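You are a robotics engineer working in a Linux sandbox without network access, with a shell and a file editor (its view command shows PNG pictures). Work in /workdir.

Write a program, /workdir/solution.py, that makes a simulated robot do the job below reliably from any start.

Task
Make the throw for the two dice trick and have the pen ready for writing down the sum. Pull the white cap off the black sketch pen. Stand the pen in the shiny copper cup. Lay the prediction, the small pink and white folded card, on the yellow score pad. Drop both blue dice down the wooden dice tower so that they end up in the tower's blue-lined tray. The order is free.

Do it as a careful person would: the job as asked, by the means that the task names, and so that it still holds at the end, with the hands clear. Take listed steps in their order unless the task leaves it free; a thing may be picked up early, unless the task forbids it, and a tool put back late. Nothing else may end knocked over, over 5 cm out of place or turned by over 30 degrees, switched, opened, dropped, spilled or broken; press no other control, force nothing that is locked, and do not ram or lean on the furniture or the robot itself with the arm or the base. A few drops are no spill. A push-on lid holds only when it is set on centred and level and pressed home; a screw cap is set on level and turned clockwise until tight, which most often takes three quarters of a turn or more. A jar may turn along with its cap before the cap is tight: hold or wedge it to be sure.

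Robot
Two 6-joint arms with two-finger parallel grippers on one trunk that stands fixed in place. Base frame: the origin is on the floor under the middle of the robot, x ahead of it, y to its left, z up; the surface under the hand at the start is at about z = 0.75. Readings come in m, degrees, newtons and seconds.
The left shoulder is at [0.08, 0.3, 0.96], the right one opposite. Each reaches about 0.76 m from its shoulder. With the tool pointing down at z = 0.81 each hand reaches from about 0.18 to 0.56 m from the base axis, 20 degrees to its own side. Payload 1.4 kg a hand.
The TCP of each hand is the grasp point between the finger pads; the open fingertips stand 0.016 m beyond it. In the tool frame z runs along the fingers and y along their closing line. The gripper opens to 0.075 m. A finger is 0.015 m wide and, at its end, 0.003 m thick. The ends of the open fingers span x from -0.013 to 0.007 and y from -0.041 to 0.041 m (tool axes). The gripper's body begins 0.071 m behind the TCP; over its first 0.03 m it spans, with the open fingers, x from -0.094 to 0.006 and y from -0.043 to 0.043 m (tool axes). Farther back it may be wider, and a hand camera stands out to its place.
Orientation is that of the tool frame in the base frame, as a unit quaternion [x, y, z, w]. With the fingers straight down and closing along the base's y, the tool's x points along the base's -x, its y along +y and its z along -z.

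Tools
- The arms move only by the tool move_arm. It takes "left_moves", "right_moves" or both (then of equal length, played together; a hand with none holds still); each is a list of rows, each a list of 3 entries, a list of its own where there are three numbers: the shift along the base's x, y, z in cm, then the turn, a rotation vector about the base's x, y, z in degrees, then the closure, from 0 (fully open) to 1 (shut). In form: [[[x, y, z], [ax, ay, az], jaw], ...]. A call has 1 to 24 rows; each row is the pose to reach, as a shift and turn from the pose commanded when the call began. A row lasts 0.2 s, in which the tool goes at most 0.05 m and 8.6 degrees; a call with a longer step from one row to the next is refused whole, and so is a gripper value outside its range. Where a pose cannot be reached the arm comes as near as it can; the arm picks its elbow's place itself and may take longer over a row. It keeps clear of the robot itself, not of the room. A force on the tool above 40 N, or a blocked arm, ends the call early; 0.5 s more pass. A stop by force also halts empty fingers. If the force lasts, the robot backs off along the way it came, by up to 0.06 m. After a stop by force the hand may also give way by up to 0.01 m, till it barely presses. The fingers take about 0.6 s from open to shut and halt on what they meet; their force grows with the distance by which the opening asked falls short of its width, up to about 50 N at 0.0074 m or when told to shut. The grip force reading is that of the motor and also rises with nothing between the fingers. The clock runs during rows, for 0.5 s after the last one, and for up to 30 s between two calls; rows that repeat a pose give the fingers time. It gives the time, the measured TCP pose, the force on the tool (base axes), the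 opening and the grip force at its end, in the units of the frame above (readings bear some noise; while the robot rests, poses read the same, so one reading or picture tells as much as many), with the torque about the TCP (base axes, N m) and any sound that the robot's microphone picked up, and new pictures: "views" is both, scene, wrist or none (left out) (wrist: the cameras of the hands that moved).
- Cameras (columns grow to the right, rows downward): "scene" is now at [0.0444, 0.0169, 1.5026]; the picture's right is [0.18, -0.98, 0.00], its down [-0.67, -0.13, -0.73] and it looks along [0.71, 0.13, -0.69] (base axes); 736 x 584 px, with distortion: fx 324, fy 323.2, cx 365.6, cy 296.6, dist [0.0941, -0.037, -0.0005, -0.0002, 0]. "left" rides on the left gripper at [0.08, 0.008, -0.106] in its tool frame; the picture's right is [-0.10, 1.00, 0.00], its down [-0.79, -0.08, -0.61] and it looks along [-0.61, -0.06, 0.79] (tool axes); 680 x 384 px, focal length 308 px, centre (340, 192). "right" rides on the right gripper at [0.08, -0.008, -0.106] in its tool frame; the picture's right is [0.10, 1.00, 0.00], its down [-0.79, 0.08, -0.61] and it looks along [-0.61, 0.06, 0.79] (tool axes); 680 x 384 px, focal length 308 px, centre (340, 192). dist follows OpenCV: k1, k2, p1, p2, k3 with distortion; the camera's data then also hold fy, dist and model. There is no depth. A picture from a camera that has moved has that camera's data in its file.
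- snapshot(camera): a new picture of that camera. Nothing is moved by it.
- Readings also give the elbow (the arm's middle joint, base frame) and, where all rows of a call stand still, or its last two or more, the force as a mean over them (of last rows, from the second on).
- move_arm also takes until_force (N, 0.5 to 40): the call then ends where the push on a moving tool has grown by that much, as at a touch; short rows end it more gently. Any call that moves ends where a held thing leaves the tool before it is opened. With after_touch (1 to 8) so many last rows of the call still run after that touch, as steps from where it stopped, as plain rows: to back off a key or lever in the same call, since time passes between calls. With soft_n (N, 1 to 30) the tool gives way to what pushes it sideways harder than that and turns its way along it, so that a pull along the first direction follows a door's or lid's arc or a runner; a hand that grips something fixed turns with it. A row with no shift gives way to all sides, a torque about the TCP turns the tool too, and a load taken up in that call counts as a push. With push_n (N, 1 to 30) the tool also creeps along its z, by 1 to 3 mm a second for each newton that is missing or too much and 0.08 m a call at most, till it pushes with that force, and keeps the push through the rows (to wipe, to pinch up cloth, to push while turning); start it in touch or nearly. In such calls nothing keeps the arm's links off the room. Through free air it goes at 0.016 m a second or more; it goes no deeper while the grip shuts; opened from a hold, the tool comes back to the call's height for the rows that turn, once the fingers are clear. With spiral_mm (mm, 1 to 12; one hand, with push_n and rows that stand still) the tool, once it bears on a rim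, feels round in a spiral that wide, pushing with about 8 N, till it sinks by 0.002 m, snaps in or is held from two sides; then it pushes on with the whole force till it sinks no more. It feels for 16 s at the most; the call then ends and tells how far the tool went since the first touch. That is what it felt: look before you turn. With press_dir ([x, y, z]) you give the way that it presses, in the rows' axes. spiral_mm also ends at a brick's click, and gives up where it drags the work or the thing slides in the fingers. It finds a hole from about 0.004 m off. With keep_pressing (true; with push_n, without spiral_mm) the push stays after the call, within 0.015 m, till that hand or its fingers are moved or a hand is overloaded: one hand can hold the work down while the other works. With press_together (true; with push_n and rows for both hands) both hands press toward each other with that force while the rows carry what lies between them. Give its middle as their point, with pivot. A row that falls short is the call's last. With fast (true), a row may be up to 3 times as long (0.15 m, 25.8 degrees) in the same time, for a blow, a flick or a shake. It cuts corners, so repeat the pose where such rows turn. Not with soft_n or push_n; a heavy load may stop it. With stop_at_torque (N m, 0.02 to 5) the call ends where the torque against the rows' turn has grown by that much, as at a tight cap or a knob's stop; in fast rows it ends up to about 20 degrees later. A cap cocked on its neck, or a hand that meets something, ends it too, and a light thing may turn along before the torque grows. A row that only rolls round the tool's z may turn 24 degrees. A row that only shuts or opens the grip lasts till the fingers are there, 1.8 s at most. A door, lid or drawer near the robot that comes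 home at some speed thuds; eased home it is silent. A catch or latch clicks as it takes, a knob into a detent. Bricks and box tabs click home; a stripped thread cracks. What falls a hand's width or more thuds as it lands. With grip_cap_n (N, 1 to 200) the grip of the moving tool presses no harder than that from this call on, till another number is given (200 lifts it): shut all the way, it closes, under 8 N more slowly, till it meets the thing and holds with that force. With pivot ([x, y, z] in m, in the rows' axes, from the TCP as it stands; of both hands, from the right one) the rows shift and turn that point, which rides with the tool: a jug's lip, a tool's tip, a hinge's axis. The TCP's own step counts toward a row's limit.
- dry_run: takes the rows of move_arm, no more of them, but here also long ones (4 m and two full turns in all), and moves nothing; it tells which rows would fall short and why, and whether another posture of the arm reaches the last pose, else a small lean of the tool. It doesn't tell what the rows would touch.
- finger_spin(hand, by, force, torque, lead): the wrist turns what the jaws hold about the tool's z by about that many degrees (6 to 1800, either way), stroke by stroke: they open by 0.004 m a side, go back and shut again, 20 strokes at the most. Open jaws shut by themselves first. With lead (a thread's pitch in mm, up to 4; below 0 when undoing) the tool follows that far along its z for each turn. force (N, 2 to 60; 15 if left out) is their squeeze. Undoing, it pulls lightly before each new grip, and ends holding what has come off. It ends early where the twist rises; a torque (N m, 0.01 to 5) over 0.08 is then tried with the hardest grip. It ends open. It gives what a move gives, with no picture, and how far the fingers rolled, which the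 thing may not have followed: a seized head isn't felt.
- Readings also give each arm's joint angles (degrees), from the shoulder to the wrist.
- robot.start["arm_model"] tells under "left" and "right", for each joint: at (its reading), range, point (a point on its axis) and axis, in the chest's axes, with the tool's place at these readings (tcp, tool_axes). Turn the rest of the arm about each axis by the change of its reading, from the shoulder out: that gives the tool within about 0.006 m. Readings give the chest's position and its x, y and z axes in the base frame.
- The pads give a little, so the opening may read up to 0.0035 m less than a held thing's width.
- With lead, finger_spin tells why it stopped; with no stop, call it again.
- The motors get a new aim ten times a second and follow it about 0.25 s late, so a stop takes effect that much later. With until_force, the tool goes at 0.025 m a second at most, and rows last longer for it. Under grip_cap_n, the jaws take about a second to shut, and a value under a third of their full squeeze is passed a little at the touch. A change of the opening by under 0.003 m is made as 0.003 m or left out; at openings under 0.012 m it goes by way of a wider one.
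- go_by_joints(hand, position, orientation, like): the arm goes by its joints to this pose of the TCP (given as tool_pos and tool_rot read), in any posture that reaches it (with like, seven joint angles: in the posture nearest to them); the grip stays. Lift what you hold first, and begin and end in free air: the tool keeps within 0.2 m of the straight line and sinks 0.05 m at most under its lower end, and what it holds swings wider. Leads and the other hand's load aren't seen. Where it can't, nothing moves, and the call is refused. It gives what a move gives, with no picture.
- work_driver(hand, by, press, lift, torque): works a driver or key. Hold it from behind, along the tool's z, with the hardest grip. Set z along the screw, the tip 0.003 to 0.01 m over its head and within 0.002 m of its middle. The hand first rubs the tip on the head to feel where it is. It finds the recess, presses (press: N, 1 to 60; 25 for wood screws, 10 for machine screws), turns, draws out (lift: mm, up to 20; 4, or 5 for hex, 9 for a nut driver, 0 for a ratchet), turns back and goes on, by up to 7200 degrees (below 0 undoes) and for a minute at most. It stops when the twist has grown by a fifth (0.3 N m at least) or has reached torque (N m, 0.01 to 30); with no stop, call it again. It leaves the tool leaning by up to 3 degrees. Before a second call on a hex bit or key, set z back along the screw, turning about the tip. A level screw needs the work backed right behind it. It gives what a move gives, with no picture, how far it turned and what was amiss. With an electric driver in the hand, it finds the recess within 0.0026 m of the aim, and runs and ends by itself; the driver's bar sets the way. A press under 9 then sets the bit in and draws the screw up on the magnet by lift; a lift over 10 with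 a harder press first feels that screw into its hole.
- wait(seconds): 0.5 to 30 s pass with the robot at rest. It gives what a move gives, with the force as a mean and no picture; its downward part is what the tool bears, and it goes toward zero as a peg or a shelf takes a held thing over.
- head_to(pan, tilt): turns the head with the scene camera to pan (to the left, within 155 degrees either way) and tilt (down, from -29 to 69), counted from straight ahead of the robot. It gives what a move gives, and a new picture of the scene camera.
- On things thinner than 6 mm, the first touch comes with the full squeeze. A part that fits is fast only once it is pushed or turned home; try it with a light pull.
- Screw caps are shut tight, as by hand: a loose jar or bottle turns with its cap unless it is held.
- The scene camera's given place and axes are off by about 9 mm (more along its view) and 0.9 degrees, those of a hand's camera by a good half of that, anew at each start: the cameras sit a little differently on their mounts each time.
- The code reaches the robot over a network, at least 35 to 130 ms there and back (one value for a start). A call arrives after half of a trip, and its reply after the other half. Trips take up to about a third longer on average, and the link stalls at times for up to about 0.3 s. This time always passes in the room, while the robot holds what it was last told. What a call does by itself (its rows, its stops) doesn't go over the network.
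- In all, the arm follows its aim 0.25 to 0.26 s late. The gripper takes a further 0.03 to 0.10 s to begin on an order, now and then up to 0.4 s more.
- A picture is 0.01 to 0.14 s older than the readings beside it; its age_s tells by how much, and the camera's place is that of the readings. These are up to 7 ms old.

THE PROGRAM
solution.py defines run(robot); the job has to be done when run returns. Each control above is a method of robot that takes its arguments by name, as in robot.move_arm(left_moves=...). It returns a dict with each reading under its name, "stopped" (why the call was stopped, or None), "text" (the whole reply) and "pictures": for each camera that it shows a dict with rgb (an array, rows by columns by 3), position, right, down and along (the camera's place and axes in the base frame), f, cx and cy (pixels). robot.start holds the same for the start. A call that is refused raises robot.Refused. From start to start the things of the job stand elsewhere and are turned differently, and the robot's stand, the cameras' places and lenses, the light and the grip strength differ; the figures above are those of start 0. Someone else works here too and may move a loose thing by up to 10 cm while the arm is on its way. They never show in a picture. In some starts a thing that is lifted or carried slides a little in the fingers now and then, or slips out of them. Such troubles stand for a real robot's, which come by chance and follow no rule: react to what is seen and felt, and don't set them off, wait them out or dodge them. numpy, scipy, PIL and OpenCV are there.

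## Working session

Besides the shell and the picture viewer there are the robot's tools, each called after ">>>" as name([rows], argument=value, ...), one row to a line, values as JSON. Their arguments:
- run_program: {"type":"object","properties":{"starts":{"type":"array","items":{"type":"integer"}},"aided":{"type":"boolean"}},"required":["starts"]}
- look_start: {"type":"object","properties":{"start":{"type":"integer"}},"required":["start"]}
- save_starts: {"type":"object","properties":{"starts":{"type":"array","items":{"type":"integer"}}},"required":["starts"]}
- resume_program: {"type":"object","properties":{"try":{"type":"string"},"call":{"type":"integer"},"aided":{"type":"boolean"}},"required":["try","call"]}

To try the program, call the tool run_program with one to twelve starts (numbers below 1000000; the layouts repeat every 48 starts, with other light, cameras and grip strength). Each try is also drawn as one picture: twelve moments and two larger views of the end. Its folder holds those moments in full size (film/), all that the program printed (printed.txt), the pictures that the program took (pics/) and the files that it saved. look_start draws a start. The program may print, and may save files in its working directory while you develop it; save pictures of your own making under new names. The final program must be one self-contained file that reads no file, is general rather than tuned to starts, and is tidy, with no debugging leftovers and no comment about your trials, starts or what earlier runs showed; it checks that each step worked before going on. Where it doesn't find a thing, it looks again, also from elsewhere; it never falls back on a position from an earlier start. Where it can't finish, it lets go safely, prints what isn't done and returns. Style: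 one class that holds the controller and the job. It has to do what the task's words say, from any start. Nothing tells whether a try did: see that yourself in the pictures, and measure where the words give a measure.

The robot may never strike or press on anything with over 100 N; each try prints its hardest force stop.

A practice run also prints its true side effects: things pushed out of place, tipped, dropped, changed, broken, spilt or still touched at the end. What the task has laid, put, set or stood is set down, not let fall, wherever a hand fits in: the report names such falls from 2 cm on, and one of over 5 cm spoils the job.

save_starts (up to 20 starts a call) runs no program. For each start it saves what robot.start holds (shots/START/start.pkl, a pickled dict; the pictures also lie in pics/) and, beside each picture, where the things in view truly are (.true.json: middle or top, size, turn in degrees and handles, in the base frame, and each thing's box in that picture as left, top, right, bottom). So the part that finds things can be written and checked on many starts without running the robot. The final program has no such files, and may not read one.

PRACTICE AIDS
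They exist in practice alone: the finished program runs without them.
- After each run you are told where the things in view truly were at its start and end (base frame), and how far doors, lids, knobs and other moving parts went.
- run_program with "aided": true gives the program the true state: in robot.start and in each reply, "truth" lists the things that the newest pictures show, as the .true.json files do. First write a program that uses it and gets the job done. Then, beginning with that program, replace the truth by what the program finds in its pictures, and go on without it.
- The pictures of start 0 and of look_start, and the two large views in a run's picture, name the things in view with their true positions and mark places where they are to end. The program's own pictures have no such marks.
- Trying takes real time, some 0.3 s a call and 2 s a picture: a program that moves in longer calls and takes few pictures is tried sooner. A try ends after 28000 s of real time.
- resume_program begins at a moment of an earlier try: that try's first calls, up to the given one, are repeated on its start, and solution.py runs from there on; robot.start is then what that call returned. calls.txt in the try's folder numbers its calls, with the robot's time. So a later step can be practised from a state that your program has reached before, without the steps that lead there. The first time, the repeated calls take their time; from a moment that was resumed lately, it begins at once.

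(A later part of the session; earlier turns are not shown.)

View /workdir/view/b.png

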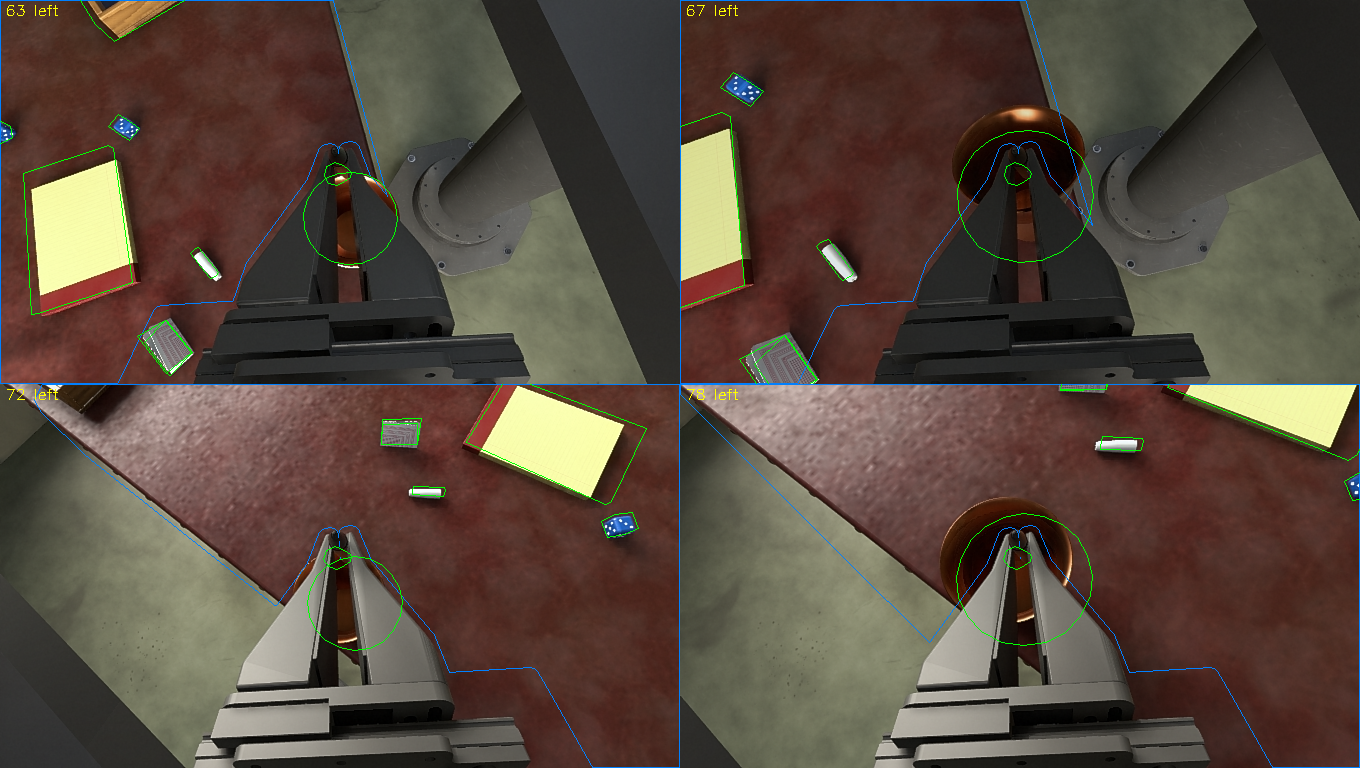

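View /workdir/view/a.png

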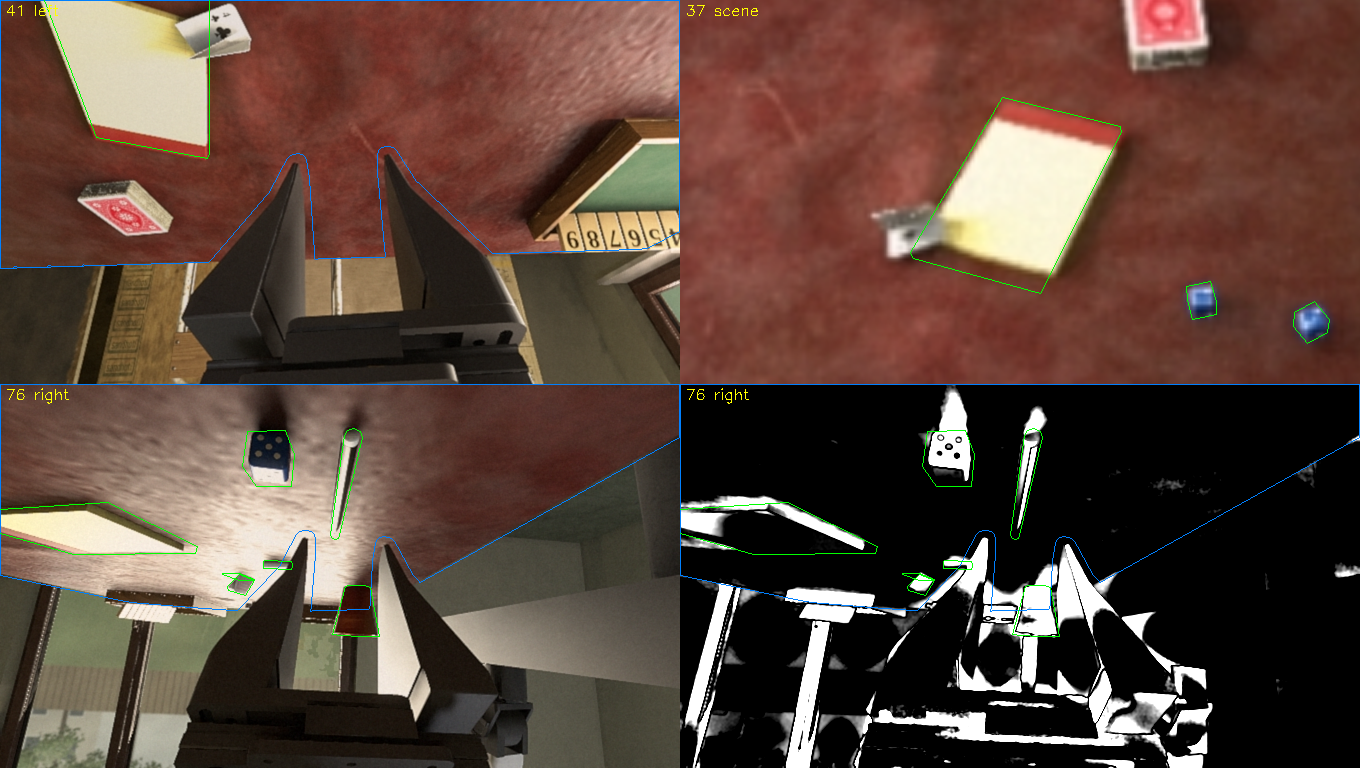

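```bash
cd /workdir; wc -l src/*; cat dev/build.sh; cat src/a_head.py src/b_geom.py
```

```text
   63 src/a_head.py
  210 src/b_geom.py
  192 src/c_vision.py
  259 src/d_things.py
  297 src/e_core.py
  158 src/f_motion.py
  430 src/g_skills.py
    4 src/z_run.py
 1613 total
#!/bin/bash
# usage: build.sh [extra dev files]; concatenates the sources
cd /workdir; cat src/[a-y]_*.py > /tmp/core.py
if [ $# -eq 0 ]; then cat /tmp/core.py src/z_run.py > solution.py; else cat /tmp/core.py dev/rec.py "$@" > solution.py; fi
python3 -m py_compile solution.py
"""Two dice trick: dice down the tower, card on the pad, pen uncapped and stood in the cup.

The arms and cameras are only roughly calibrated, so every hand picture is matched against the
head camera's picture of the mottled table top. That refines a model of the joint and mount errors,
and all things and poses are then handled in one true frame (metres, degrees).
"""
from collections import Counter, namedtuple
from contextlib import suppress
from itertools import product

import cv2
import numpy as np
from scipy.optimize import least_squares
from scipy.sparse.csgraph import dijkstra
from scipy.spatial.distance import cdist
from scipy.spatial.transform import Rotation

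HANDS = ("left", "right")
SIDE = {"left": 1, "right": -1}
TABLE = 0.75
MOST_STEPS, MOST_SETBACKS = 30, 8
UP = np.array([0.0, 0.0, 1.0])

# The arm: six joints, from the shoulder to the wrist.
UPPER_ARM, FOREARM, WRIST, ELBOW_BEND = 0.264, 0.2522, 0.074, 13.76
WRIST_TO_TCP = np.array([0.044, 0.0, 0.1663])
JOINT_LOW = np.array([-140.0, -84.0, 31.0, -85.0, 6.0, -114.0])
JOINT_HIGH = np.array([140.0, 114.0, 168.0, 85.0, 174.0, 114.0])
JOINT_FRICTION = np.array([0.15, 0.6, 0.4, 0.25, 0.28, 0.28])
JOINT_PLAY = np.array([0.15, 0.12, 0.15, 0.25, 0.25, 0.3])
JOINT_SWEEP = np.radians([0.55, 0.55, 0.45, 0.25, 0.18, 0.11])
PARKED = np.array([-70.0, 4.0, 104.0, 66.0, 90.0, 0.0])
FULL_OPENING = 0.075
FINGERTIP = np.array([(0.006, 0.0, 0.0155), (-0.005, 0.0, 0.015)])
PINCH, PINCH_IN_AIR = np.array([0.001, 0.0, 0.01]), np.array([-0.001, 0.0, 0.006])
SIGHT = np.array([-0.42, 0.0, 0.91])
HOVER = 0.05
MARGIN = 0.004
TRUNK = [(np.array([0.0, 0.0, 0.8]), np.eye(3), np.array([0.155, 0.44, 0.065]), 0.0),
         (np.array([0.0, 0.0, 1.2]), np.eye(3), 0.4 * UP, 0.08)]

# Expected size of the calibration errors. Head: turn and shift of its camera. Each arm: joint
# zeros, sag under torque, play under gravity, turn and shift of its camera.
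HEAD_ERROR = [0.6, 0.6, 0.6, 0.005, 0.005, 0.012]
ARM_ERROR = [0.8, 0.8, 0.8, 2.0, 2.0, 3.5, 0.05, 0.08, 0.3, 0.3, 0.15, 0.15,
             0.35, 0.35, 0.35, 0.0035, 0.0035, 0.007]
ERROR_SIZE = np.array(HEAD_ERROR + ARM_ERROR + ARM_ERROR)
ERROR_PART = {"scene": slice(0, 6), "left": slice(6, 24), "right": slice(24, 42)}

# The map of the table top.
MAP_CORNER, MAP_CELL, MAP_SHAPE = np.array([0.16, -0.72]), 0.002, (420, 720)
CLUTTER_HEIGHT = 0.03

# The things. Like a pose of the TCP, a place is a point and axes; its point is level with the underside.
DIE = 0.018
CUP_RIM, CUP_FOOT, CUP_HEIGHT, CUP_FLOOR = 0.039, 0.022, 0.081, 0.004
PAD_HALF, PAD_BINDING, PAD_HEIGHT = (0.0525, 0.065), 0.018, 0.008
CARD_HALF, LEAF_LENGTH, LEAF_SLOPE = (0.022, 0.0145), 0.029, 60.0
PEN_LENGTH, PEN_RADIUS, BARREL_END = 0.128, 0.004, 0.104
CAP_LENGTH, CAP_RADIUS = 0.034, 0.005
TRAY_HALF, TRAY_HEIGHT, TRAY_FLOOR, TRAY_WALL = (0.056, 0.135), 0.03, 0.008, 0.008
SHAFT_MIDDLE, SHAFT_HALF, SHAFT_HEIGHT = 0.079, 0.048, 0.23
BAFFLE_END = np.array([0.0, 0.089, 0.18])


# ---------------------------------------------------------------------------- geometry

def rot_x(degrees):
    c, s = np.cos(np.radians(degrees)), np.sin(np.radians(degrees))
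    return np.array([[1, 0, 0], [0, c, -s], [0, s, c]])


def rot_y(degrees):
    c, s = np.cos(np.radians(degrees)), np.sin(np.radians(degrees))
    return np.array([[c, 0, s], [0, 1, 0], [-s, 0, c]])


def rot_z(degrees):
    c, s = np.cos(np.radians(degrees)), np.sin(np.radians(degrees))
    return np.array([[c, -s, 0], [s, c, 0], [0, 0, 1]])


def rot_vector(vector):
    return cv2.Rodrigues(np.radians(vector))[0]


def turn_between(before, after):
    """Rotation vector, in degrees about the base's axes, from one orientation to another."""
    return Rotation.from_matrix(after @ before.T).as_rotvec(degrees=True)


def wrap(degrees, period=360.0):
    return (degrees + period / 2) % period - period / 2


def heading_of(vector):
    return np.degrees(np.arctan2(vector[1], vector[0]))


def length(vector):
    return float(np.linalg.norm(vector))


def placed(pose, points):
    return points @ pose[1].T + pose[0]


def chain(outer, inner):
    return placed(outer, inner[0]), outer[1] @ inner[1]


def undo(pose):
    return -pose[0] @ pose[1], pose[1].T


def raised(pose, rise):
    return pose[0] + rise * UP, pose[1]


def drawn_back(pose, stroke):
    """A pose of the TCP shifted level, against the way that the fingers point."""
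    return pose[0] - stroke * rot_z(heading_of(pose[1][:, 2]))[:, 0], pose[1]


def lying(point, heading, level=TABLE):
    return np.array([point[0], point[1], level]), rot_z(heading)


def first(option):
    return option[0]


def tool_axes(heading, tilt=0.0, roll=0.0):
    """Fingers tilted from straight down toward a heading; unrolled, they close level."""
    return rot_z(heading) @ rot_y(180.0 - tilt) @ rot_z(roll)


def arm_base(hand):
    return np.array([0.06, 0.3 * SIDE[hand], 0.96])


def range_from(hand, point):
    return length((point[:2] - arm_base(hand)[:2]))


def nearer_hand(point):
    return min(HANDS, key=lambda hand: range_from(hand, point))


def bearing_from(hand, point):
    return heading_of(point[:2] - arm_base(hand)[:2])


def arm_chain(hand, joints):
    """Shoulder, elbow, the two wrist joints, the axis of the second, the TCP and the tool's axes."""
    side = SIDE[hand]
    swing = rot_z(-side * joints[0])
    shoulder = arm_base(hand) + 0.02 * swing[:, 0]
    elbow = shoulder + UPPER_ARM * swing @ rot_y(joints[1])[:, 2]
    pitch_joint = elbow + FOREARM * swing @ rot_y(joints[1] + joints[2] - ELBOW_BEND)[:, 2]
    pitched = swing @ rot_y(joints[1] + joints[2] + joints[3])
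    yaw_joint = pitch_joint + WRIST * pitched[:, 2]
    axes = pitched @ rot_x(-side * (joints[4] - 90.0)) @ rot_z(-side * joints[5])
    return shoulder, elbow, pitch_joint, yaw_joint, -pitched[:, 0], yaw_joint + axes @ WRIST_TO_TCP, axes


def forward(hand, joints):
    return arm_chain(hand, joints)[-2:]


def inverse(hand, position, axes):
    """The joint angles for a pose of the TCP, or None where it is out of reach."""
    side = SIDE[hand]
    wrist = position - axes @ WRIST_TO_TCP - arm_base(hand)
    swing = heading_of(wrist)
    local = rot_z(-swing) @ axes
    pitch = np.degrees(np.arctan2(local[0, 2], local[2, 2])) % 360
    yaw = -np.degrees(np.arcsin(np.clip(local[1, 2], -1, 1)))
    roll = heading_of((rot_y(pitch) @ rot_x(yaw)).T @ local[:, 0])
    out = np.hypot(wrist[0], wrist[1]) - 0.02 - WRIST * np.sin(np.radians(pitch))
    up = wrist[2] - WRIST * np.cos(np.radians(pitch))
    cosine = (out ** 2 + up ** 2 - UPPER_ARM ** 2 - FOREARM ** 2) / (2 * UPPER_ARM * FOREARM)
    if abs(cosine) > 1:
        return None
    bend = np.arccos(cosine)
    lift = np.degrees(np.arctan2(out, up) - np.arctan2(FOREARM * np.sin(bend), UPPER_ARM + FOREARM * cosine))
    elbow = np.degrees(bend) + ELBOW_BEND
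    return np.array([-side * swing, lift, elbow, pitch - lift - elbow, 90.0 - side * yaw, -side * roll])


def solve(hand, position, axes):
    """The joint angles for a pose of the TCP, or None where they would leave their ranges."""
    joints = inverse(hand, position, axes)
    return joints if joints is not None and (JOINT_LOW < joints).all() and (joints < JOINT_HIGH).all() else None


def gravity_torques(hand, joints):
    """Rough torque of the arm's weight on the shoulder, the elbow and the first two wrist joints."""
    shoulder, elbow, pitch_joint, yaw_joint, yaw_axis, _, axes = arm_chain(hand, joints)
    centres = np.array([(shoulder + elbow) / 2, (elbow + pitch_joint) / 2, (pitch_joint + yaw_joint) / 2,
                        yaw_joint, yaw_joint + 0.06 * axes[:, 2]])
    weights = np.array([14.0, 10.0, 4.5, 4.0, 6.0])
    pitch_axis = rot_z(-SIDE[hand] * joints[0])[:, 1]
    hinges = ((shoulder, pitch_axis, 0), (elbow, pitch_axis, 1), (pitch_joint, pitch_axis, 2),
              (yaw_joint, SIDE[hand] * yaw_axis, 4))
    levers = [(weights[link:] @ (centres[link:] - point), axis) for point, axis, link in hinges]
    return np.array([lever[0] * axis[1] - lever[1] * axis[0] for lever, axis in levers])


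def joint_errors(errors, torques):
    """How far the joints truly stand from their readings."""
    offsets = errors[:6].copy()
    offsets[1:5] += (errors[6:10] + [0.04, 0.06, 0.15, 0.15]) * torques
    offsets[3:5] += (errors[10:12] + 0.1) * np.tanh(torques[2:] / 0.05)
    return offsets


def box(low, high):
    return np.array(list(product(*zip(low, high))), float)


def ring(radius, height, count=20):
    angles = np.linspace(0, 2 * np.pi, count, endpoint=False)
    return np.stack([radius * np.cos(angles), radius * np.sin(angles), np.full(count, height)], axis=1)


def finger_solids(opening):
    """Convex pieces of the fingers and the gripper's body, in the tool frame."""
    tip = [(6, 0, 15.5), (6, 3, 15.5), (-4, 0, 15), (-4, 3, 15)]
    waist = [(6, 0, -10), (6, 7.3, -10), (-29.5, 0, -10)]
    root = [(6, 23.5, -50), (6, 25, -70), (6, 0, -70), (-70, 0, -50), (-94, 0, -60), (-94, 25, -60)]
    solids = [(np.array(piece) / 1000 + [0, opening / 2, 0]) * [1, side, 1]
              for side in (1, -1) for piece in (tip + waist, waist + root)]
    return solids + [box((-0.094, -0.05, -0.09), (0.006, 0.05, -0.064))]


def hand_spheres(opening, mount):
    """Spheres (x, y, z, radius) that cover the hand and its camera, in the tool frame."""
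    finger = np.array([(5, 1.5, 14, 2), (-7, 1.5, 13, 3), (2, 3, 0, 4), (0, 5, -15, 6), (-2, 9, -32, 9),
                       (-5, 13, -55, 12), (-17, 3, 0, 4), (-28, 4, -15, 6), (-42, 7, -34, 9),
                       (-62, 10, -52, 11), (-84, 13, -65, 12), (-35, 13, -58, 13)]) / 1000
    finger = finger + [0, opening / 2, 0, 0]
    rail = [(x, y, -0.078, 0.016) for x in (-0.008, -0.044, -0.08) for y in (-0.03, 0.0, 0.03)]
    motors = [(-0.044, 0, -0.11, 0.032), (-0.044, 0, -0.165, 0.034), (-0.08, 0, -0.10, 0.018)]
    stalk = [(x, 0, -0.116, 0.008) for x in (0.0, 0.025, 0.05, 0.07)]
    camera = mount[0] + box((-0.011, -0.011, -0.023), (0.011, 0.011, -0.001)) @ mount[1]
    return np.vstack([finger, finger * [1, -1, 1, 1], rail, motors, stalk, np.c_[camera, np.full(8, 0.002)]])


def arm_spheres(hand, joints, on_hand):
    """Spheres that cover the arm from the elbow on, in the base frame; those on the hand come first."""
    _, elbow, pitch_joint, yaw_joint, yaw_axis, position, axes = arm_chain(hand, joints)
    links = [(*(yaw_joint + 0.055 * yaw_axis), 0.04), (*pitch_joint, 0.045), (*elbow, 0.055)]
    links += [(*(elbow + share * (pitch_joint - elbow)), 0.042) for share in (0.25, 0.5, 0.75)]
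    return np.vstack([np.c_[on_hand[:, :3] @ axes.T + position, on_hand[:, 3]], links])


def arm_solids(hand, joints):
    """Convex solids that cover the arm up to the gripper's body, in the base frame."""
    shoulder, elbow, pitch_joint, yaw_joint, yaw_axis, *pose = arm_chain(hand, joints)
    ball = np.vstack([ring(0.7, -0.7, 8), ring(1, 0, 12), ring(0.7, 0.7, 8), UP, -UP])
    links = ((shoulder, elbow, 0.07), (elbow, pitch_joint, 0.06), (pitch_joint, yaw_joint + 0.055 * yaw_axis, 0.052))
    on_hand = (box((-0.1, -0.045, -0.21), (0.0, 0.045, -0.08)), box((0.0, -0.025, -0.14), (0.105, 0.025, -0.095)))
    return ([np.vstack([start + radius * ball, end + radius * ball]) for start, end, radius in links] +
            [placed(pose, solid) for solid in on_hand])


def solid_distance(solid, points):
    """Distance of points from a block: centre, axes, half sizes and the radius round its z axis."""
    centre, axes, half, radius = solid
    beyond = np.abs((points - centre) @ axes) - half
    flat = np.linalg.norm(np.maximum(beyond[:, :2], 0), axis=1) + np.minimum(beyond[:, :2].max(axis=1), 0) - radius
    return np.hypot(np.maximum(flat, 0), np.maximum(beyond[:, 2], 0)) + np.minimum(np.maximum(flat, beyond[:, 2]), 0)
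```

```bash
cd /workdir; cat src/c_vision.py src/d_things.py
```

```text
# ---------------------------------------------------------------------------- pictures

def ramp(values, low, high):
    return np.clip((values - low) / (high - low), 0, 1)


def disc(radius):
    return cv2.getStructuringElement(cv2.MORPH_ELLIPSE, (2 * radius + 1,) * 2)


def make_view(picture, zoom=1):
    """A picture without lens distortion, split into log colour ratios and brightness."""
    lens = np.array([[picture["f"], 0, picture["cx"]], [0, picture.get("fy", picture["f"]), picture["cy"]], [0, 0, 1]])
    rgb = np.asarray(picture["rgb"], np.float32)
    zoomed = np.diag([zoom, zoom, 1.0]) @ lens
    if zoom != 1 or "dist" in picture:
        size = (rgb.shape[1] * zoom, rgb.shape[0] * zoom)
        maps = cv2.initUndistortRectifyMap(lens, np.array(picture.get("dist", [0.0] * 5), float), None, zoomed,
                                           size, cv2.CV_32FC1)
        rgb = cv2.remap(rgb, *maps, cv2.INTER_LINEAR)
    smooth = cv2.GaussianBlur(rgb, (0, 0), 0.9) + 4
    return {"lens": zoomed, "red": np.log(smooth[..., 0] / smooth[..., 1]), "light": smooth[..., 1].copy(),
            "warm": np.log(smooth[..., 1] / smooth[..., 2]), "colours": {}, "grounds": {}, "zoom": zoom,
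            "valid": np.ones(rgb.shape[:2], np.float32), "at": np.array(picture["position"], float),
            "axes": np.array([picture["right"], picture["down"], picture["along"]], float)}


def project(view, points):
    seen = (points - view["at"]) @ view["axes"].T @ view["lens"].T
    return seen[..., :2] / np.maximum(seen[..., 2:], 0.005)


def sight_lines(view, pixels):
    """Directions, in the camera's own axes, through pixels."""
    return np.c_[pixels, np.ones(len(pixels))] @ np.linalg.inv(view["lens"]).T


def onto_level(at, directions, height):
    return at + directions * (height - at[2]) / np.minimum(directions[:, 2:], -1e-3)


def map_points(cells):
    return np.c_[MAP_CORNER + MAP_CELL * np.asarray(cells, float), np.full(len(cells), TABLE)]


def map_range(point):
    """The distance of each cell of the map from a point."""
    rows, columns = np.ogrid[:MAP_SHAPE[0], :MAP_SHAPE[1]]
    row, column = (point[:2] - MAP_CORNER) / MAP_CELL
    return np.hypot(rows - row, columns - column) * MAP_CELL


def map_distance(taken):
    """The distance of each cell of the map from the nearest one that is taken."""
    return cv2.distanceTransform(np.uint8(~taken), cv2.DIST_L2, 5).clip(0, 500) * MAP_CELL


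def map_cells(points):
    cells = np.rint((np.atleast_2d(points)[:, :2] - MAP_CORNER) / MAP_CELL).astype(int)
    return tuple(np.clip(cells, 0, np.array(MAP_SHAPE) - 1).T)


def to_map(view, image, height=TABLE):
    """An image laid flat on a level plane: rows run along x, columns along y."""
    plane = np.array([[0, MAP_CELL, MAP_CORNER[0]], [MAP_CELL, 0, MAP_CORNER[1]], [0, 0, height]])
    plane[:, 2] -= view["at"]
    warp = view["lens"] @ view["axes"] @ plane
    flat = cv2.warpPerspective(image, warp, MAP_SHAPE[::-1], flags=cv2.INTER_LINEAR | cv2.WARP_INVERSE_MAP)
    rows, columns = np.ogrid[:MAP_SHAPE[0], :MAP_SHAPE[1]]
    return flat * (warp[2, 0] * columns + warp[2, 1] * rows + warp[2, 2] > 0.02)


def paint(image, view, solids, value, margin=0):
    """Draws the outlines of convex solids, filled, into an image."""
    for solid in solids:
        ahead = solid[(solid - view["at"]) @ view["axes"][2] > 0.01]
        if len(ahead):
            hull = cv2.convexHull(np.clip(project(view, ahead), -4000, 4000).astype(np.int32))
            cv2.fillConvexPoly(image, hull, value)
            cv2.polylines(image, [hull], True, value, 2 * margin + 1)
    return image


def bare_table(view):
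    red, warm = view["red"], view["warm"]
    bare = (red > 0.24) & (red + warm < 1.3) & (warm > -0.3) & (warm < np.minimum(1.2 * red - 0.1, 0.45))
    return bare.astype(np.float32) * view["valid"]


def table_points(view):
    """Points all over the table top: the convex hull of the largest stretch of its colour."""
    bare = cv2.morphologyEx(bare_table(view).astype(np.uint8), cv2.MORPH_OPEN, np.ones((13, 13)))
    outline = max(cv2.findContours(bare, cv2.RETR_EXTERNAL, cv2.CHAIN_APPROX_SIMPLE)[0], key=cv2.contourArea)
    inside = cv2.fillConvexPoly(np.zeros_like(bare), cv2.convexHull(outline), 1)
    pixels = np.argwhere(inside[::6, ::6])[:, ::-1] * 6
    return onto_level(view["at"], sight_lines(view, pixels) @ view["axes"], TABLE)


def table_pattern(view, farthest=2.0):
    """The table top's mottling on the map, with even contrast, and where it is known."""
    known = to_map(view, cv2.erode(bare_table(view), np.ones((9, 9)))) > 0.99
    known = (known & (map_range(view["at"]) < farthest)).astype(np.float32)
    red = to_map(view, view["red"]).astype(np.float32)

    def local_mean(image, size):
        return cv2.GaussianBlur(image * known, (0, 0), size) / (cv2.GaussianBlur(known, (0, 0), size) + 1e-3)

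    detail = local_mean(red, 1.2) - local_mean(red, 4.5)
    return np.clip(detail / (local_mean(np.abs(detail), 8) + 0.003), -2.5, 2.5) * known, known


def match_patches(seen, reference, reach, most=70, half=14):
    """Map cells of patches of one table pattern, and where they lie in another."""
    (pattern, known), (target, target_known) = seen, reference
    size, border = 2 * half + 1, half + reach
    usable = (cv2.blur(known, (size, size)) > 0.7) & (cv2.blur(target_known, (size, size)) > 0.5)
    target = np.pad(target, border)
    cells = np.argwhere(usable[half:-half:6, half:-half:6]) * 6 + half
    sources, found = [], []
    for row, column in cells[np.random.default_rng(0).permutation(len(cells))[:most]]:
        fit = cv2.matchTemplate(target[row:row + 2 * border + 1, column:column + 2 * border + 1],
                                pattern[row - half:row + half + 1, column - half:column + half + 1],
                                cv2.TM_CCOEFF_NORMED)
        i, j = np.unravel_index(fit.argmax(), fit.shape)
        if fit[i, j] > 0.4 and 0 < min(i, j) and max(i, j) < 2 * reach:
            peak = [(a - c) / (2 * min(a - 2 * b + c, -1e-6)) for a, b, c in (fit[i - 1:i + 2, j], fit[i, j - 1:j + 2])]
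            sources.append((row, column))
            found.append((row + i - reach + peak[0], column + j - reach + peak[1]))
    return np.array(sources, float), np.array(found, float)


def agreeing_matches(sources, found, tolerance):
    """Only the matches that one view of a plane explains."""
    if len(sources) < 10:
        return [], []
    _, agree = cv2.findHomography(sources, found, cv2.RANSAC, tolerance)
    agree = np.zeros(len(sources), bool) if agree is None else agree.ravel() > 0
    if agree.sum() < max(10, 0.3 * len(sources)):
        return [], []
    return map_points(sources[agree]), map_points(found[agree])


def climb(score, start, steps, rounds=4):
    """Pattern search for a high score; returns the score and its place."""
    best, steps = np.array(start, float), np.array(steps, float)
    top, tried = score(best), set()
    moves = [move for move in product(*[(1, -1, 0) if step else (0,) for step in steps]) if 0 < np.abs(move).sum() < 3]
    for _ in range(rounds):
        for _ in range(12):
            before = top
            for move in moves:
                trial = best + move * steps
                if (key := tuple(trial.round(7))) not in tried and (value := score(trial)) > top:
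                    top, best = value, trial
                tried.add(key)
            if top == before:
                break
        steps = steps / 2
    return top, best


def sample(image, pixels):
    pixels = np.asarray(pixels, np.float32).reshape(-1, 1, 2)
    return cv2.remap(image, pixels, None, cv2.INTER_LINEAR, borderMode=cv2.BORDER_REPLICATE)[:, 0]


def camera_shift(views, mount):
    """How far a hand's camera sits from its given place, from the outline of the open fingers, and how clear that is."""
    corners = np.array([(6, 21.3, -45), (6, 7.3, -10), (6, 5.4, 0), (6, 3.4, 12), (6, 1.5, 15.5), (2, 0, 15.3),
                        (-4, 0, 14), (-15, 0, 4), (-29, 0, -9.5)]) / 1000 + [0, FULL_OPENING / 2, 0]
    stations = np.linspace(0, len(corners) - 1, 57)
    outline = np.stack([np.interp(stations, np.arange(len(corners)), corners[:, k]) for k in range(3)], axis=1)
    images = [np.dstack([view["red"], view["warm"], 0.3 * np.log(view["light"])]) for view in views]

    def contrast(shift, gap):
        steps = []
        for side in (1, -1):
            edge = project({"at": mount[0] + shift, "axes": mount[1], "lens": views[0]["lens"]}, outline * [1, side, 1])
            along = np.gradient(edge, axis=0)
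            outward = gap * along[:, ::-1] * [-1, 1] / np.linalg.norm(along, axis=1, keepdims=True)
            steps += [sample(image, edge + outward) - sample(image, edge - outward) for image in images]
        return np.tanh(np.linalg.norm(steps, axis=-1) / 0.35).mean()

    grid = np.array(list(product(range(-5, 6), range(-5, 6), range(-4, 5)))) * [0.0025, 0.0025, 0.006] @ mount[1]
    shift = max(grid, key=lambda s: contrast(s, 5.0))
    axes = mount[1] * [[1], [1], [3]]
    for gap, step in ((4.0, 0.001), (1.8, 0.0005)):
        quality, more = climb(lambda s: contrast(shift + s @ axes, gap), np.zeros(3), [step] * 3)
        shift = shift + more @ axes
    return shift, quality


# ---------------------------------------------------------------------------- things

def block(half, low, high, middle=(0.0, 0.0)):
    return box((-half[0], -half[1], low), (half[0], half[1], high)) + [*middle, 0.0]


def rod(start, end, radius):
    """A round rod that lies along x."""
    return np.vstack([ring(radius, x, 8)[:, ::-1] for x in (start, end)]) + CAP_RADIUS * UP


HINGE = np.array([(-CARD_HALF[0], -CARD_HALF[1], 0.001), (CARD_HALF[0], -CARD_HALF[1], 0.001)])
CARD = [block(CARD_HALF, 0, 0.001),
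        np.vstack([HINGE, HINGE + LEAF_LENGTH * rot_x(LEAF_SLOPE)[:, 1], HINGE + 0.026 * rot_x(45)[:, 1]])]
CUBE = block((DIE / 2, DIE / 2), 0, DIE)
THROW = CUBE + TRAY_FLOOR * UP
TOWER = [block((SHAFT_HALF, SHAFT_HALF), 0, SHAFT_HEIGHT, (0, SHAFT_MIDDLE)), block(TRAY_HALF, 0, TRAY_HEIGHT)]
OPEN_TOWER = [block((SHAFT_HALF, SHAFT_HALF), 0, BAFFLE_END[2], (0, SHAFT_MIDDLE)), TOWER[1]] + [
    block((SHAFT_HALF, 0.001), 0, SHAFT_HEIGHT - 0.004, (0, SHAFT_HALF - 0.003)) @ rot_z(turn) + [0, SHAFT_MIDDLE, 0]
    for turn in range(0, 360, 90)]
LINING = block((TRAY_HALF[0] - TRAY_WALL, 0.07), 0.018, 0.018, (0, -0.055))
CUP = np.vstack([ring(CUP_FOOT, 0), ring(CUP_RIM, CUP_HEIGHT)])
PAD = block((PAD_HALF[0], PAD_HALF[1] + PAD_BINDING), 0, PAD_HEIGHT)
BARREL, PLUG = rod(0, PEN_LENGTH, PEN_RADIUS), rod(0, 0.005, PEN_RADIUS)
CAP = rod(-CAP_LENGTH / 2, CAP_LENGTH / 2, CAP_RADIUS)
CAP_ON = rod(BARREL_END, BARREL_END + CAP_LENGTH, CAP_RADIUS)
PEN = np.vstack([BARREL[:8], CAP_ON[8:]])

# body: its convex solids. parts: solids, colour and weight of what is matched in pictures. period: the turn
# after which it looks the same. mark: what stands out best. least: the likeness from which it counts as found.
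Kind = namedtuple("Kind", "body parts period mark shade least")
KINDS = {
    "tower": Kind(TOWER, [(TOWER, "tower", 0.8), ([LINING], "lining", 0.2)], 360, TOWER[0], "wood", 0.45),
    "cup": Kind([CUP], [([ring(CUP_RIM, CUP_HEIGHT)], "copper", 1)], 0, block((0.03, 0.03), CUP_HEIGHT, CUP_HEIGHT),
                "copper", 0.5),
    "pad": Kind([PAD], [([block(PAD_HALF, 0, PAD_HEIGHT)], "white", 1)], 180, block((0.06, 0.06), 0, 0), "white", 0.65),
    "die": Kind([CUBE], [([CUBE], "blue", 1)], 90, block((DIE / 2, DIE / 2), DIE / 2, DIE / 2), "blue", 0.45),
    "pen": Kind([PEN], [([PEN], "thin", 0.6), ([CAP_ON], "ivory", 0.4)], 360, PEN, "thin", 0.45),
    "barrel": Kind([BARREL], [([BARREL], "thin", 0.8), ([PLUG], "ivory", 0.2)], 360, BARREL, "thin", 0.45),
    "card": Kind(CARD, [(CARD, "pale", 1)], 360, block((0.017, 0.017), 0.01, 0.01), "pale", 0.58),
    "cap": Kind([CAP], [([CAP], "ivory", 1)], 180, CAP, "ivory", 0.55),
    "throw": Kind([THROW], [([THROW], "spotted", 1)], 90, block((DIE / 2, DIE / 2), DIE, DIE), "spotted", 0.2),
}
DICE = ("first die", "second die")


def kind_of(name):
    return KINDS[name.split()[-1]]


def body_of(name, place):
    return [placed(place, solid) for solid in kind_of(name).body]


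def middle_of(name, place):
    return placed(place, kind_of(name).mark.mean(axis=0))


def bounds(name, place):
    """Blocks that cover a thing; the tower's mouth is left open."""
    if name == "cup":
        return [(placed(place, (share - 1 / 6) * CUP_HEIGHT * UP), place[1], CUP_HEIGHT / 6 * UP,
                 CUP_FOOT + share * (CUP_RIM - CUP_FOOT)) for share in (1 / 3, 2 / 3, 1)]
    return [(placed(place, (solid.min(axis=0) + solid.max(axis=0)) / 2), place[1], np.ptp(solid, axis=0) / 2, 0.0)
            for solid in (OPEN_TOWER if name == "tower" else kind_of(name).body)]


def ground(view, name):
    """A channel of a view as it would be with nothing on the table."""
    if name not in view["grounds"]:
        bare = bare_table(view)
        small = [cv2.resize(image, None, fx=0.125, fy=0.125, interpolation=cv2.INTER_AREA)
                 for image in (view[name] * bare, bare)]
        total, weight = (cv2.GaussianBlur(image, (0, 0), 3) + 0.02 * cv2.GaussianBlur(image, (0, 0), 12) +
                         1e-4 * (image.mean() + 1e-3) for image in small)
        view["grounds"][name] = cv2.resize(total / weight, bare.shape[::-1])
    return view["grounds"][name]


def off_median(image):
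    """How far each pixel, of values from -1 to 7, lies above the median of its neighbourhood."""
    small = cv2.resize(image, None, fx=0.5, fy=0.5, interpolation=cv2.INTER_AREA)
    median = cv2.medianBlur(np.uint8(np.clip(32 * small + 32.5, 0, 255)), 27)
    return image - cv2.resize(median.astype(np.float32) / 32 - 1, image.shape[::-1])


def colour(view, name):
    """How well each pixel has a named colour, from 0 to 1."""
    red, warm, light = view["red"], view["warm"], view["light"]
    halo = disc(view["zoom"])
    recipes = {
        "grey": lambda: ramp(red / ground(view, "red"), 0.85, 0.5) * ramp(red + warm, -0.6, -0.3),
        "gain": lambda: light / ground(view, "light"),
        "pale": lambda: cv2.erode(colour(view, "grey") * ramp(colour(view, "gain"), 0.9, 1.3), halo),
        "white": lambda: cv2.erode(colour(view, "grey") * ramp(colour(view, "gain"), 1.3, 1.9), halo),
        "dull": lambda: ramp(off_median(red), -0.08, -0.22),
        "thin": lambda: np.maximum(colour(view, "dull"), ramp(np.abs(off_median(np.log(light))), 0.25, 0.5)),
        "ivory": lambda: cv2.erode(ramp(off_median(np.log(light)), 0.25, 0.6) * ramp(red, 0.4, 0.25), halo),
        "lining": lambda: ramp(red + warm, 0.1, -0.3),
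        "blue": lambda: cv2.morphologyEx(colour(view, "lining"), cv2.MORPH_CLOSE, np.ones((5, 5))),
        "pips": lambda: ramp(cv2.morphologyEx(np.log(light), cv2.MORPH_TOPHAT, disc(4)), 0.12, 0.3) * colour(view, "blue"),
        "spotted": lambda: cv2.erode(cv2.dilate(colour(view, "pips"), disc(6)), disc(3)),
        "copper": lambda: ramp(red + warm - ground(view, "red") - ground(view, "warm"), 0.2, 0.55) * ramp(red, 0.4, 0.6),
        "wood": lambda: ramp(warm - red - ground(view, "warm") + ground(view, "red"), 0.1, 0.25) * ramp(red, 0.06, 0.14),
        "tower": lambda: np.maximum(colour(view, "wood"), ramp(red + warm, 0.3, 0.0) * ramp(colour(view, "gain"), 2, 1.5)),
    }
    if name not in view["colours"]:
        view["colours"][name] = recipes[name]().astype(np.float32)
    return view["colours"][name]


def evidence(view, solids, name, unsure=()):
    """A colour's vote and the share that can be seen, within the outlines of convex solids and round them."""
    outlines = [project(view, solid) for solid in solids]
    corners = np.vstack(outlines)
    band = int(np.clip(0.25 * np.sqrt(cv2.contourArea(cv2.convexHull(corners.astype(np.float32)))), 4, 18))
    low, high = corners.min(axis=0).astype(int) - band - 1, corners.max(axis=0).astype(int) + band + 2
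    start, end = np.maximum(low, 0), np.minimum(high, view["valid"].shape[::-1])
    if (end <= start).any() or (high - low).max() > 1200:
        return np.zeros((2, 2))
    inside, around = np.zeros((2, *(high - low)[::-1]), np.uint8)
    for outline in outlines:
        hull = cv2.convexHull(np.rint((outline - low) * 16).astype(np.int32))
        cv2.fillConvexPoly(inside, hull, 255, cv2.LINE_AA, 4)
        cv2.polylines(around, [hull], True, 255, 2 * band, cv2.LINE_AA, 4)
    around = cv2.subtract(around, inside)
    for solid in unsure:
        cv2.fillConvexPoly(around, cv2.convexHull(np.rint(project(view, solid) - low).astype(np.int32)), 0)
    window = np.s_[start[1]:end[1], start[0]:end[0]]
    crop = np.s_[start[1] - low[1]:end[1] - low[1], start[0] - low[0]:end[0] - low[0]]
    valid = view["valid"][window]
    vote = (colour(view, name)[window] - 0.5) * valid
    return np.array([[np.vdot(image, mask[crop].astype(np.float32)) / (cv2.sumElems(mask)[0] + 1) for image in (vote, valid)]
                     for mask in (inside, around)])


def telling_views(name, place, views):
    """The cup is known by its mouth, which has to be seen from above."""
    lines = [view["at"] - middle_of(name, place) for view in views] if name == "cup" else [UP] * len(views)
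    return [view for view, line in zip(views, lines) if line[2] > 0.4 * length(line)]


def likeness(name, place, views, sharpness=2):
    """From 0 to 1: how well a thing's colours fill its outline and, with some `sharpness`, end at it."""
    unsure, total = body_of(name, place) if name == "cup" else [], 0.0
    for solids, shade, weight in kind_of(name).parts:
        votes = np.zeros((2, 2))
        for view in telling_views(name, place, views):
            votes += evidence(view, [placed(place, solid) for solid in solids], shade, unsure)
        fill, spill = votes[:, 0] / np.maximum(votes[:, 1], 0.5)
        total += weight * (0.5 + fill) * (0.5 - spill) ** sharpness
    return total


def share_seen(name, place, views):
    shares = [evidence(view, body_of(name, place), "gain")[0, 1] for view in telling_views(name, place, views)]
    return max(shares, default=0.0)


def fit_place(name, views, middle, headings=None, level=TABLE):
    """The best likeness and place of a thing whose mark lies near a point."""
    kind = kind_of(name)
    size, centre = np.ptp(kind.mark, axis=0)[:2], kind.mark.mean(axis=0)
    steps = np.r_[size / 4, np.clip(12 * size.min() / size.max(), 3, 12) * (kind.period > 0)]

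    def improve(place, steps, rounds):
        def varied(values):
            return chain(place, lying(centre + [*values[:2], 0] - rot_z(values[2]) @ centre, values[2], 0.0))

        quality, values = climb(lambda values: likeness(name, varied(values), views), np.zeros(3), steps, rounds)
        return quality, varied(values)

    headings = np.arange(0, max(kind.period, 1), 30) if headings is None else headings
    rough = [improve(lying(middle - rot_z(heading) @ centre, heading, level), steps * [1, 1, 0], 2) for heading in headings]
    return max((improve(place, steps, 5) for _, place in sorted(rough, key=first)[-3:]), key=first)


def find(name, views, region, count=3):
    """Likenesses and places of what looks like a thing in a region of the map."""
    kind = kind_of(name)
    half = np.ptp(kind.mark, axis=0)[:2] / 2 / MAP_CELL
    reach = int(1.8 * half.max()) + 4
    grid = np.stack(np.mgrid[-reach:reach + 1, -reach:reach + 1], axis=-1)
    turns = [0] if half[0] == half[1] else np.arange(0, 180, 25 * half[1] / half[0] + 4)
    low, high = TABLE + kind.mark[:, 2].min(), TABLE + kind.mark[:, 2].max()
    flat = np.mean([np.minimum(to_map(view, shade * view["valid"], low), 1 - to_map(view, (1 - shade) * view["valid"], high))
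                    for view in views for shade in [colour(view, kind.shade)]], axis=0)
    answers = []
    for turn in turns:
        beyond = (np.abs(grid @ rot_z(turn)[:2, :2]) - half).max(axis=-1)
        inside, around = beyond < 0, (beyond > 1) & (beyond < 3 + 0.6 * half.min())
        answers.append(cv2.filter2D(flat, -1, (inside / inside.sum() - around / around.sum()).astype(np.float32)))
    best, found = np.max(answers, axis=0) * region, []
    while len(found) < count and best.max() > 0.12:
        cell = np.unravel_index(best.argmax(), best.shape)
        turn, middle = turns[np.argmax([answer[cell] for answer in answers])], map_points([cell])[0]
        found.append(fit_place(name, views, middle, np.arange(turn, turn + kind.period, 180) if len(turns) > 1 else None))
        best[map_range(middle) < 0.008 + 1.4 * half.max() * MAP_CELL] = 0
    return found


# ---------------------------------------------------------------------------- grasps

def pinch(point, heading, tilt, floor=None, lean=0.0):
    """The pose of the TCP, in a thing's frame, with the fingertips round a point and `floor` above its underside."""
    axes = rot_x(lean) @ tool_axes(heading, tilt)
    position = np.array(point, float) - axes @ (PINCH_IN_AIR if floor is None else PINCH)
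    if floor is not None:
        position[2] = floor - (FINGERTIP @ axes.T)[:, 2].min()
    return position, axes


# Costs and grasps. The card is taken by the faces of its raised leaf, the pen with the fingertips on the table.
TILTS = (0, 15, 30, 42, 52)
DIE_GRASPS = [((wrap(heading, 90) / 20) ** 2 + tilt / 60, pinch((0, 0, DIE / 2), heading, tilt, 0.002))
              for heading in range(0, 360, 15) for tilt in TILTS if heading % 90 != 45]
CARD_GRASPS = [(abs(tilt) / 60 + cost, pinch((0, 0, 0.018), heading, tilt, floor, lean))
               for heading in (0, 180) for tilt in (-30, -15) + TILTS
               for cost, floor, lean in ((0, 0.007, 0), (4, 0.014, 0), (5, 0.01, 15), (5, 0.01, -15),
                                         (9, 0.013, 28), (9, 0.013, -28))]
PEN_GRASPS = [(tilt / 60 + 100 * abs(along - 0.06), pinch((along, 0, PEN_RADIUS), heading, tilt, -0.002))
              for along in (0.06, 0.025, 0.095) for heading in (0, 180) for tilt in TILTS]
BUTT_GRASPS = [(abs(tilt - 40) / 20, pinch((0.024, 0, PEN_RADIUS), 0, tilt, -0.002)) for tilt in (35, 40, 48)]
CAP_GRASP = pinch((BARREL_END + 0.021, 0, CAP_RADIUS), 180, 52)
CAP_SEAT = np.array([BARREL_END + CAP_LENGTH / 2, 0.0, 0.0]), np.eye(3)
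TIP_GRASP = pinch((BARREL_END - 0.012, 0, CAP_RADIUS), 180, 55)
NO_LOAD = np.zeros((0, 4))
OPENINGS = {"die": 0.05, "card": 0.048, "pen": 0.036, "barrel": 0.036, "cap": 0.03}
HELD_WIDTHS = {"die": (0.012, 0.027), "card": (0.004, 0.014), "pen": (0.003, 0.011), "barrel": (0.003, 0.011),
               "cap": (0.004, 0.013)}
DROP_OPENING = 0.03
RAKE_TIP = np.array([0.012, 0.0, -0.005])
STROKES = (0.07, 0.04, 0.025)
PULLS = (0.07, 0.1)


def opening_for(name):
    return OPENINGS[name.split()[-1]]


def load_spheres(name, grasp):
    """Spheres that mark out a held thing, in the tool frame."""
    points = np.vstack(kind_of(name).body)
    corners = box(points.min(axis=0), points.max(axis=0))
    centres = placed(undo(grasp), np.vstack([corners, (corners + corners.mean(axis=0)) / 2]))
    return np.c_[centres, np.full(len(centres), 0.001)]


def hardship(hand, pose, clearance, rise):
    """How awkward it is to come down onto a pose; infinite where it can't be done."""
    postures = []
    for step in {0.0, rise}:
        postures.append(solve(hand, *raised(pose, step)))
        if postures[-1] is None:
            return np.inf
    gap, slack = min(map(clearance, postures)), np.minimum(postures - JOINT_LOW, JOINT_HIGH - postures).min()
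    return np.inf if gap < 0.002 else 3 * ramp(gap, 0.025, 0.0) ** 2 + ramp(slack, 15, 0)
```

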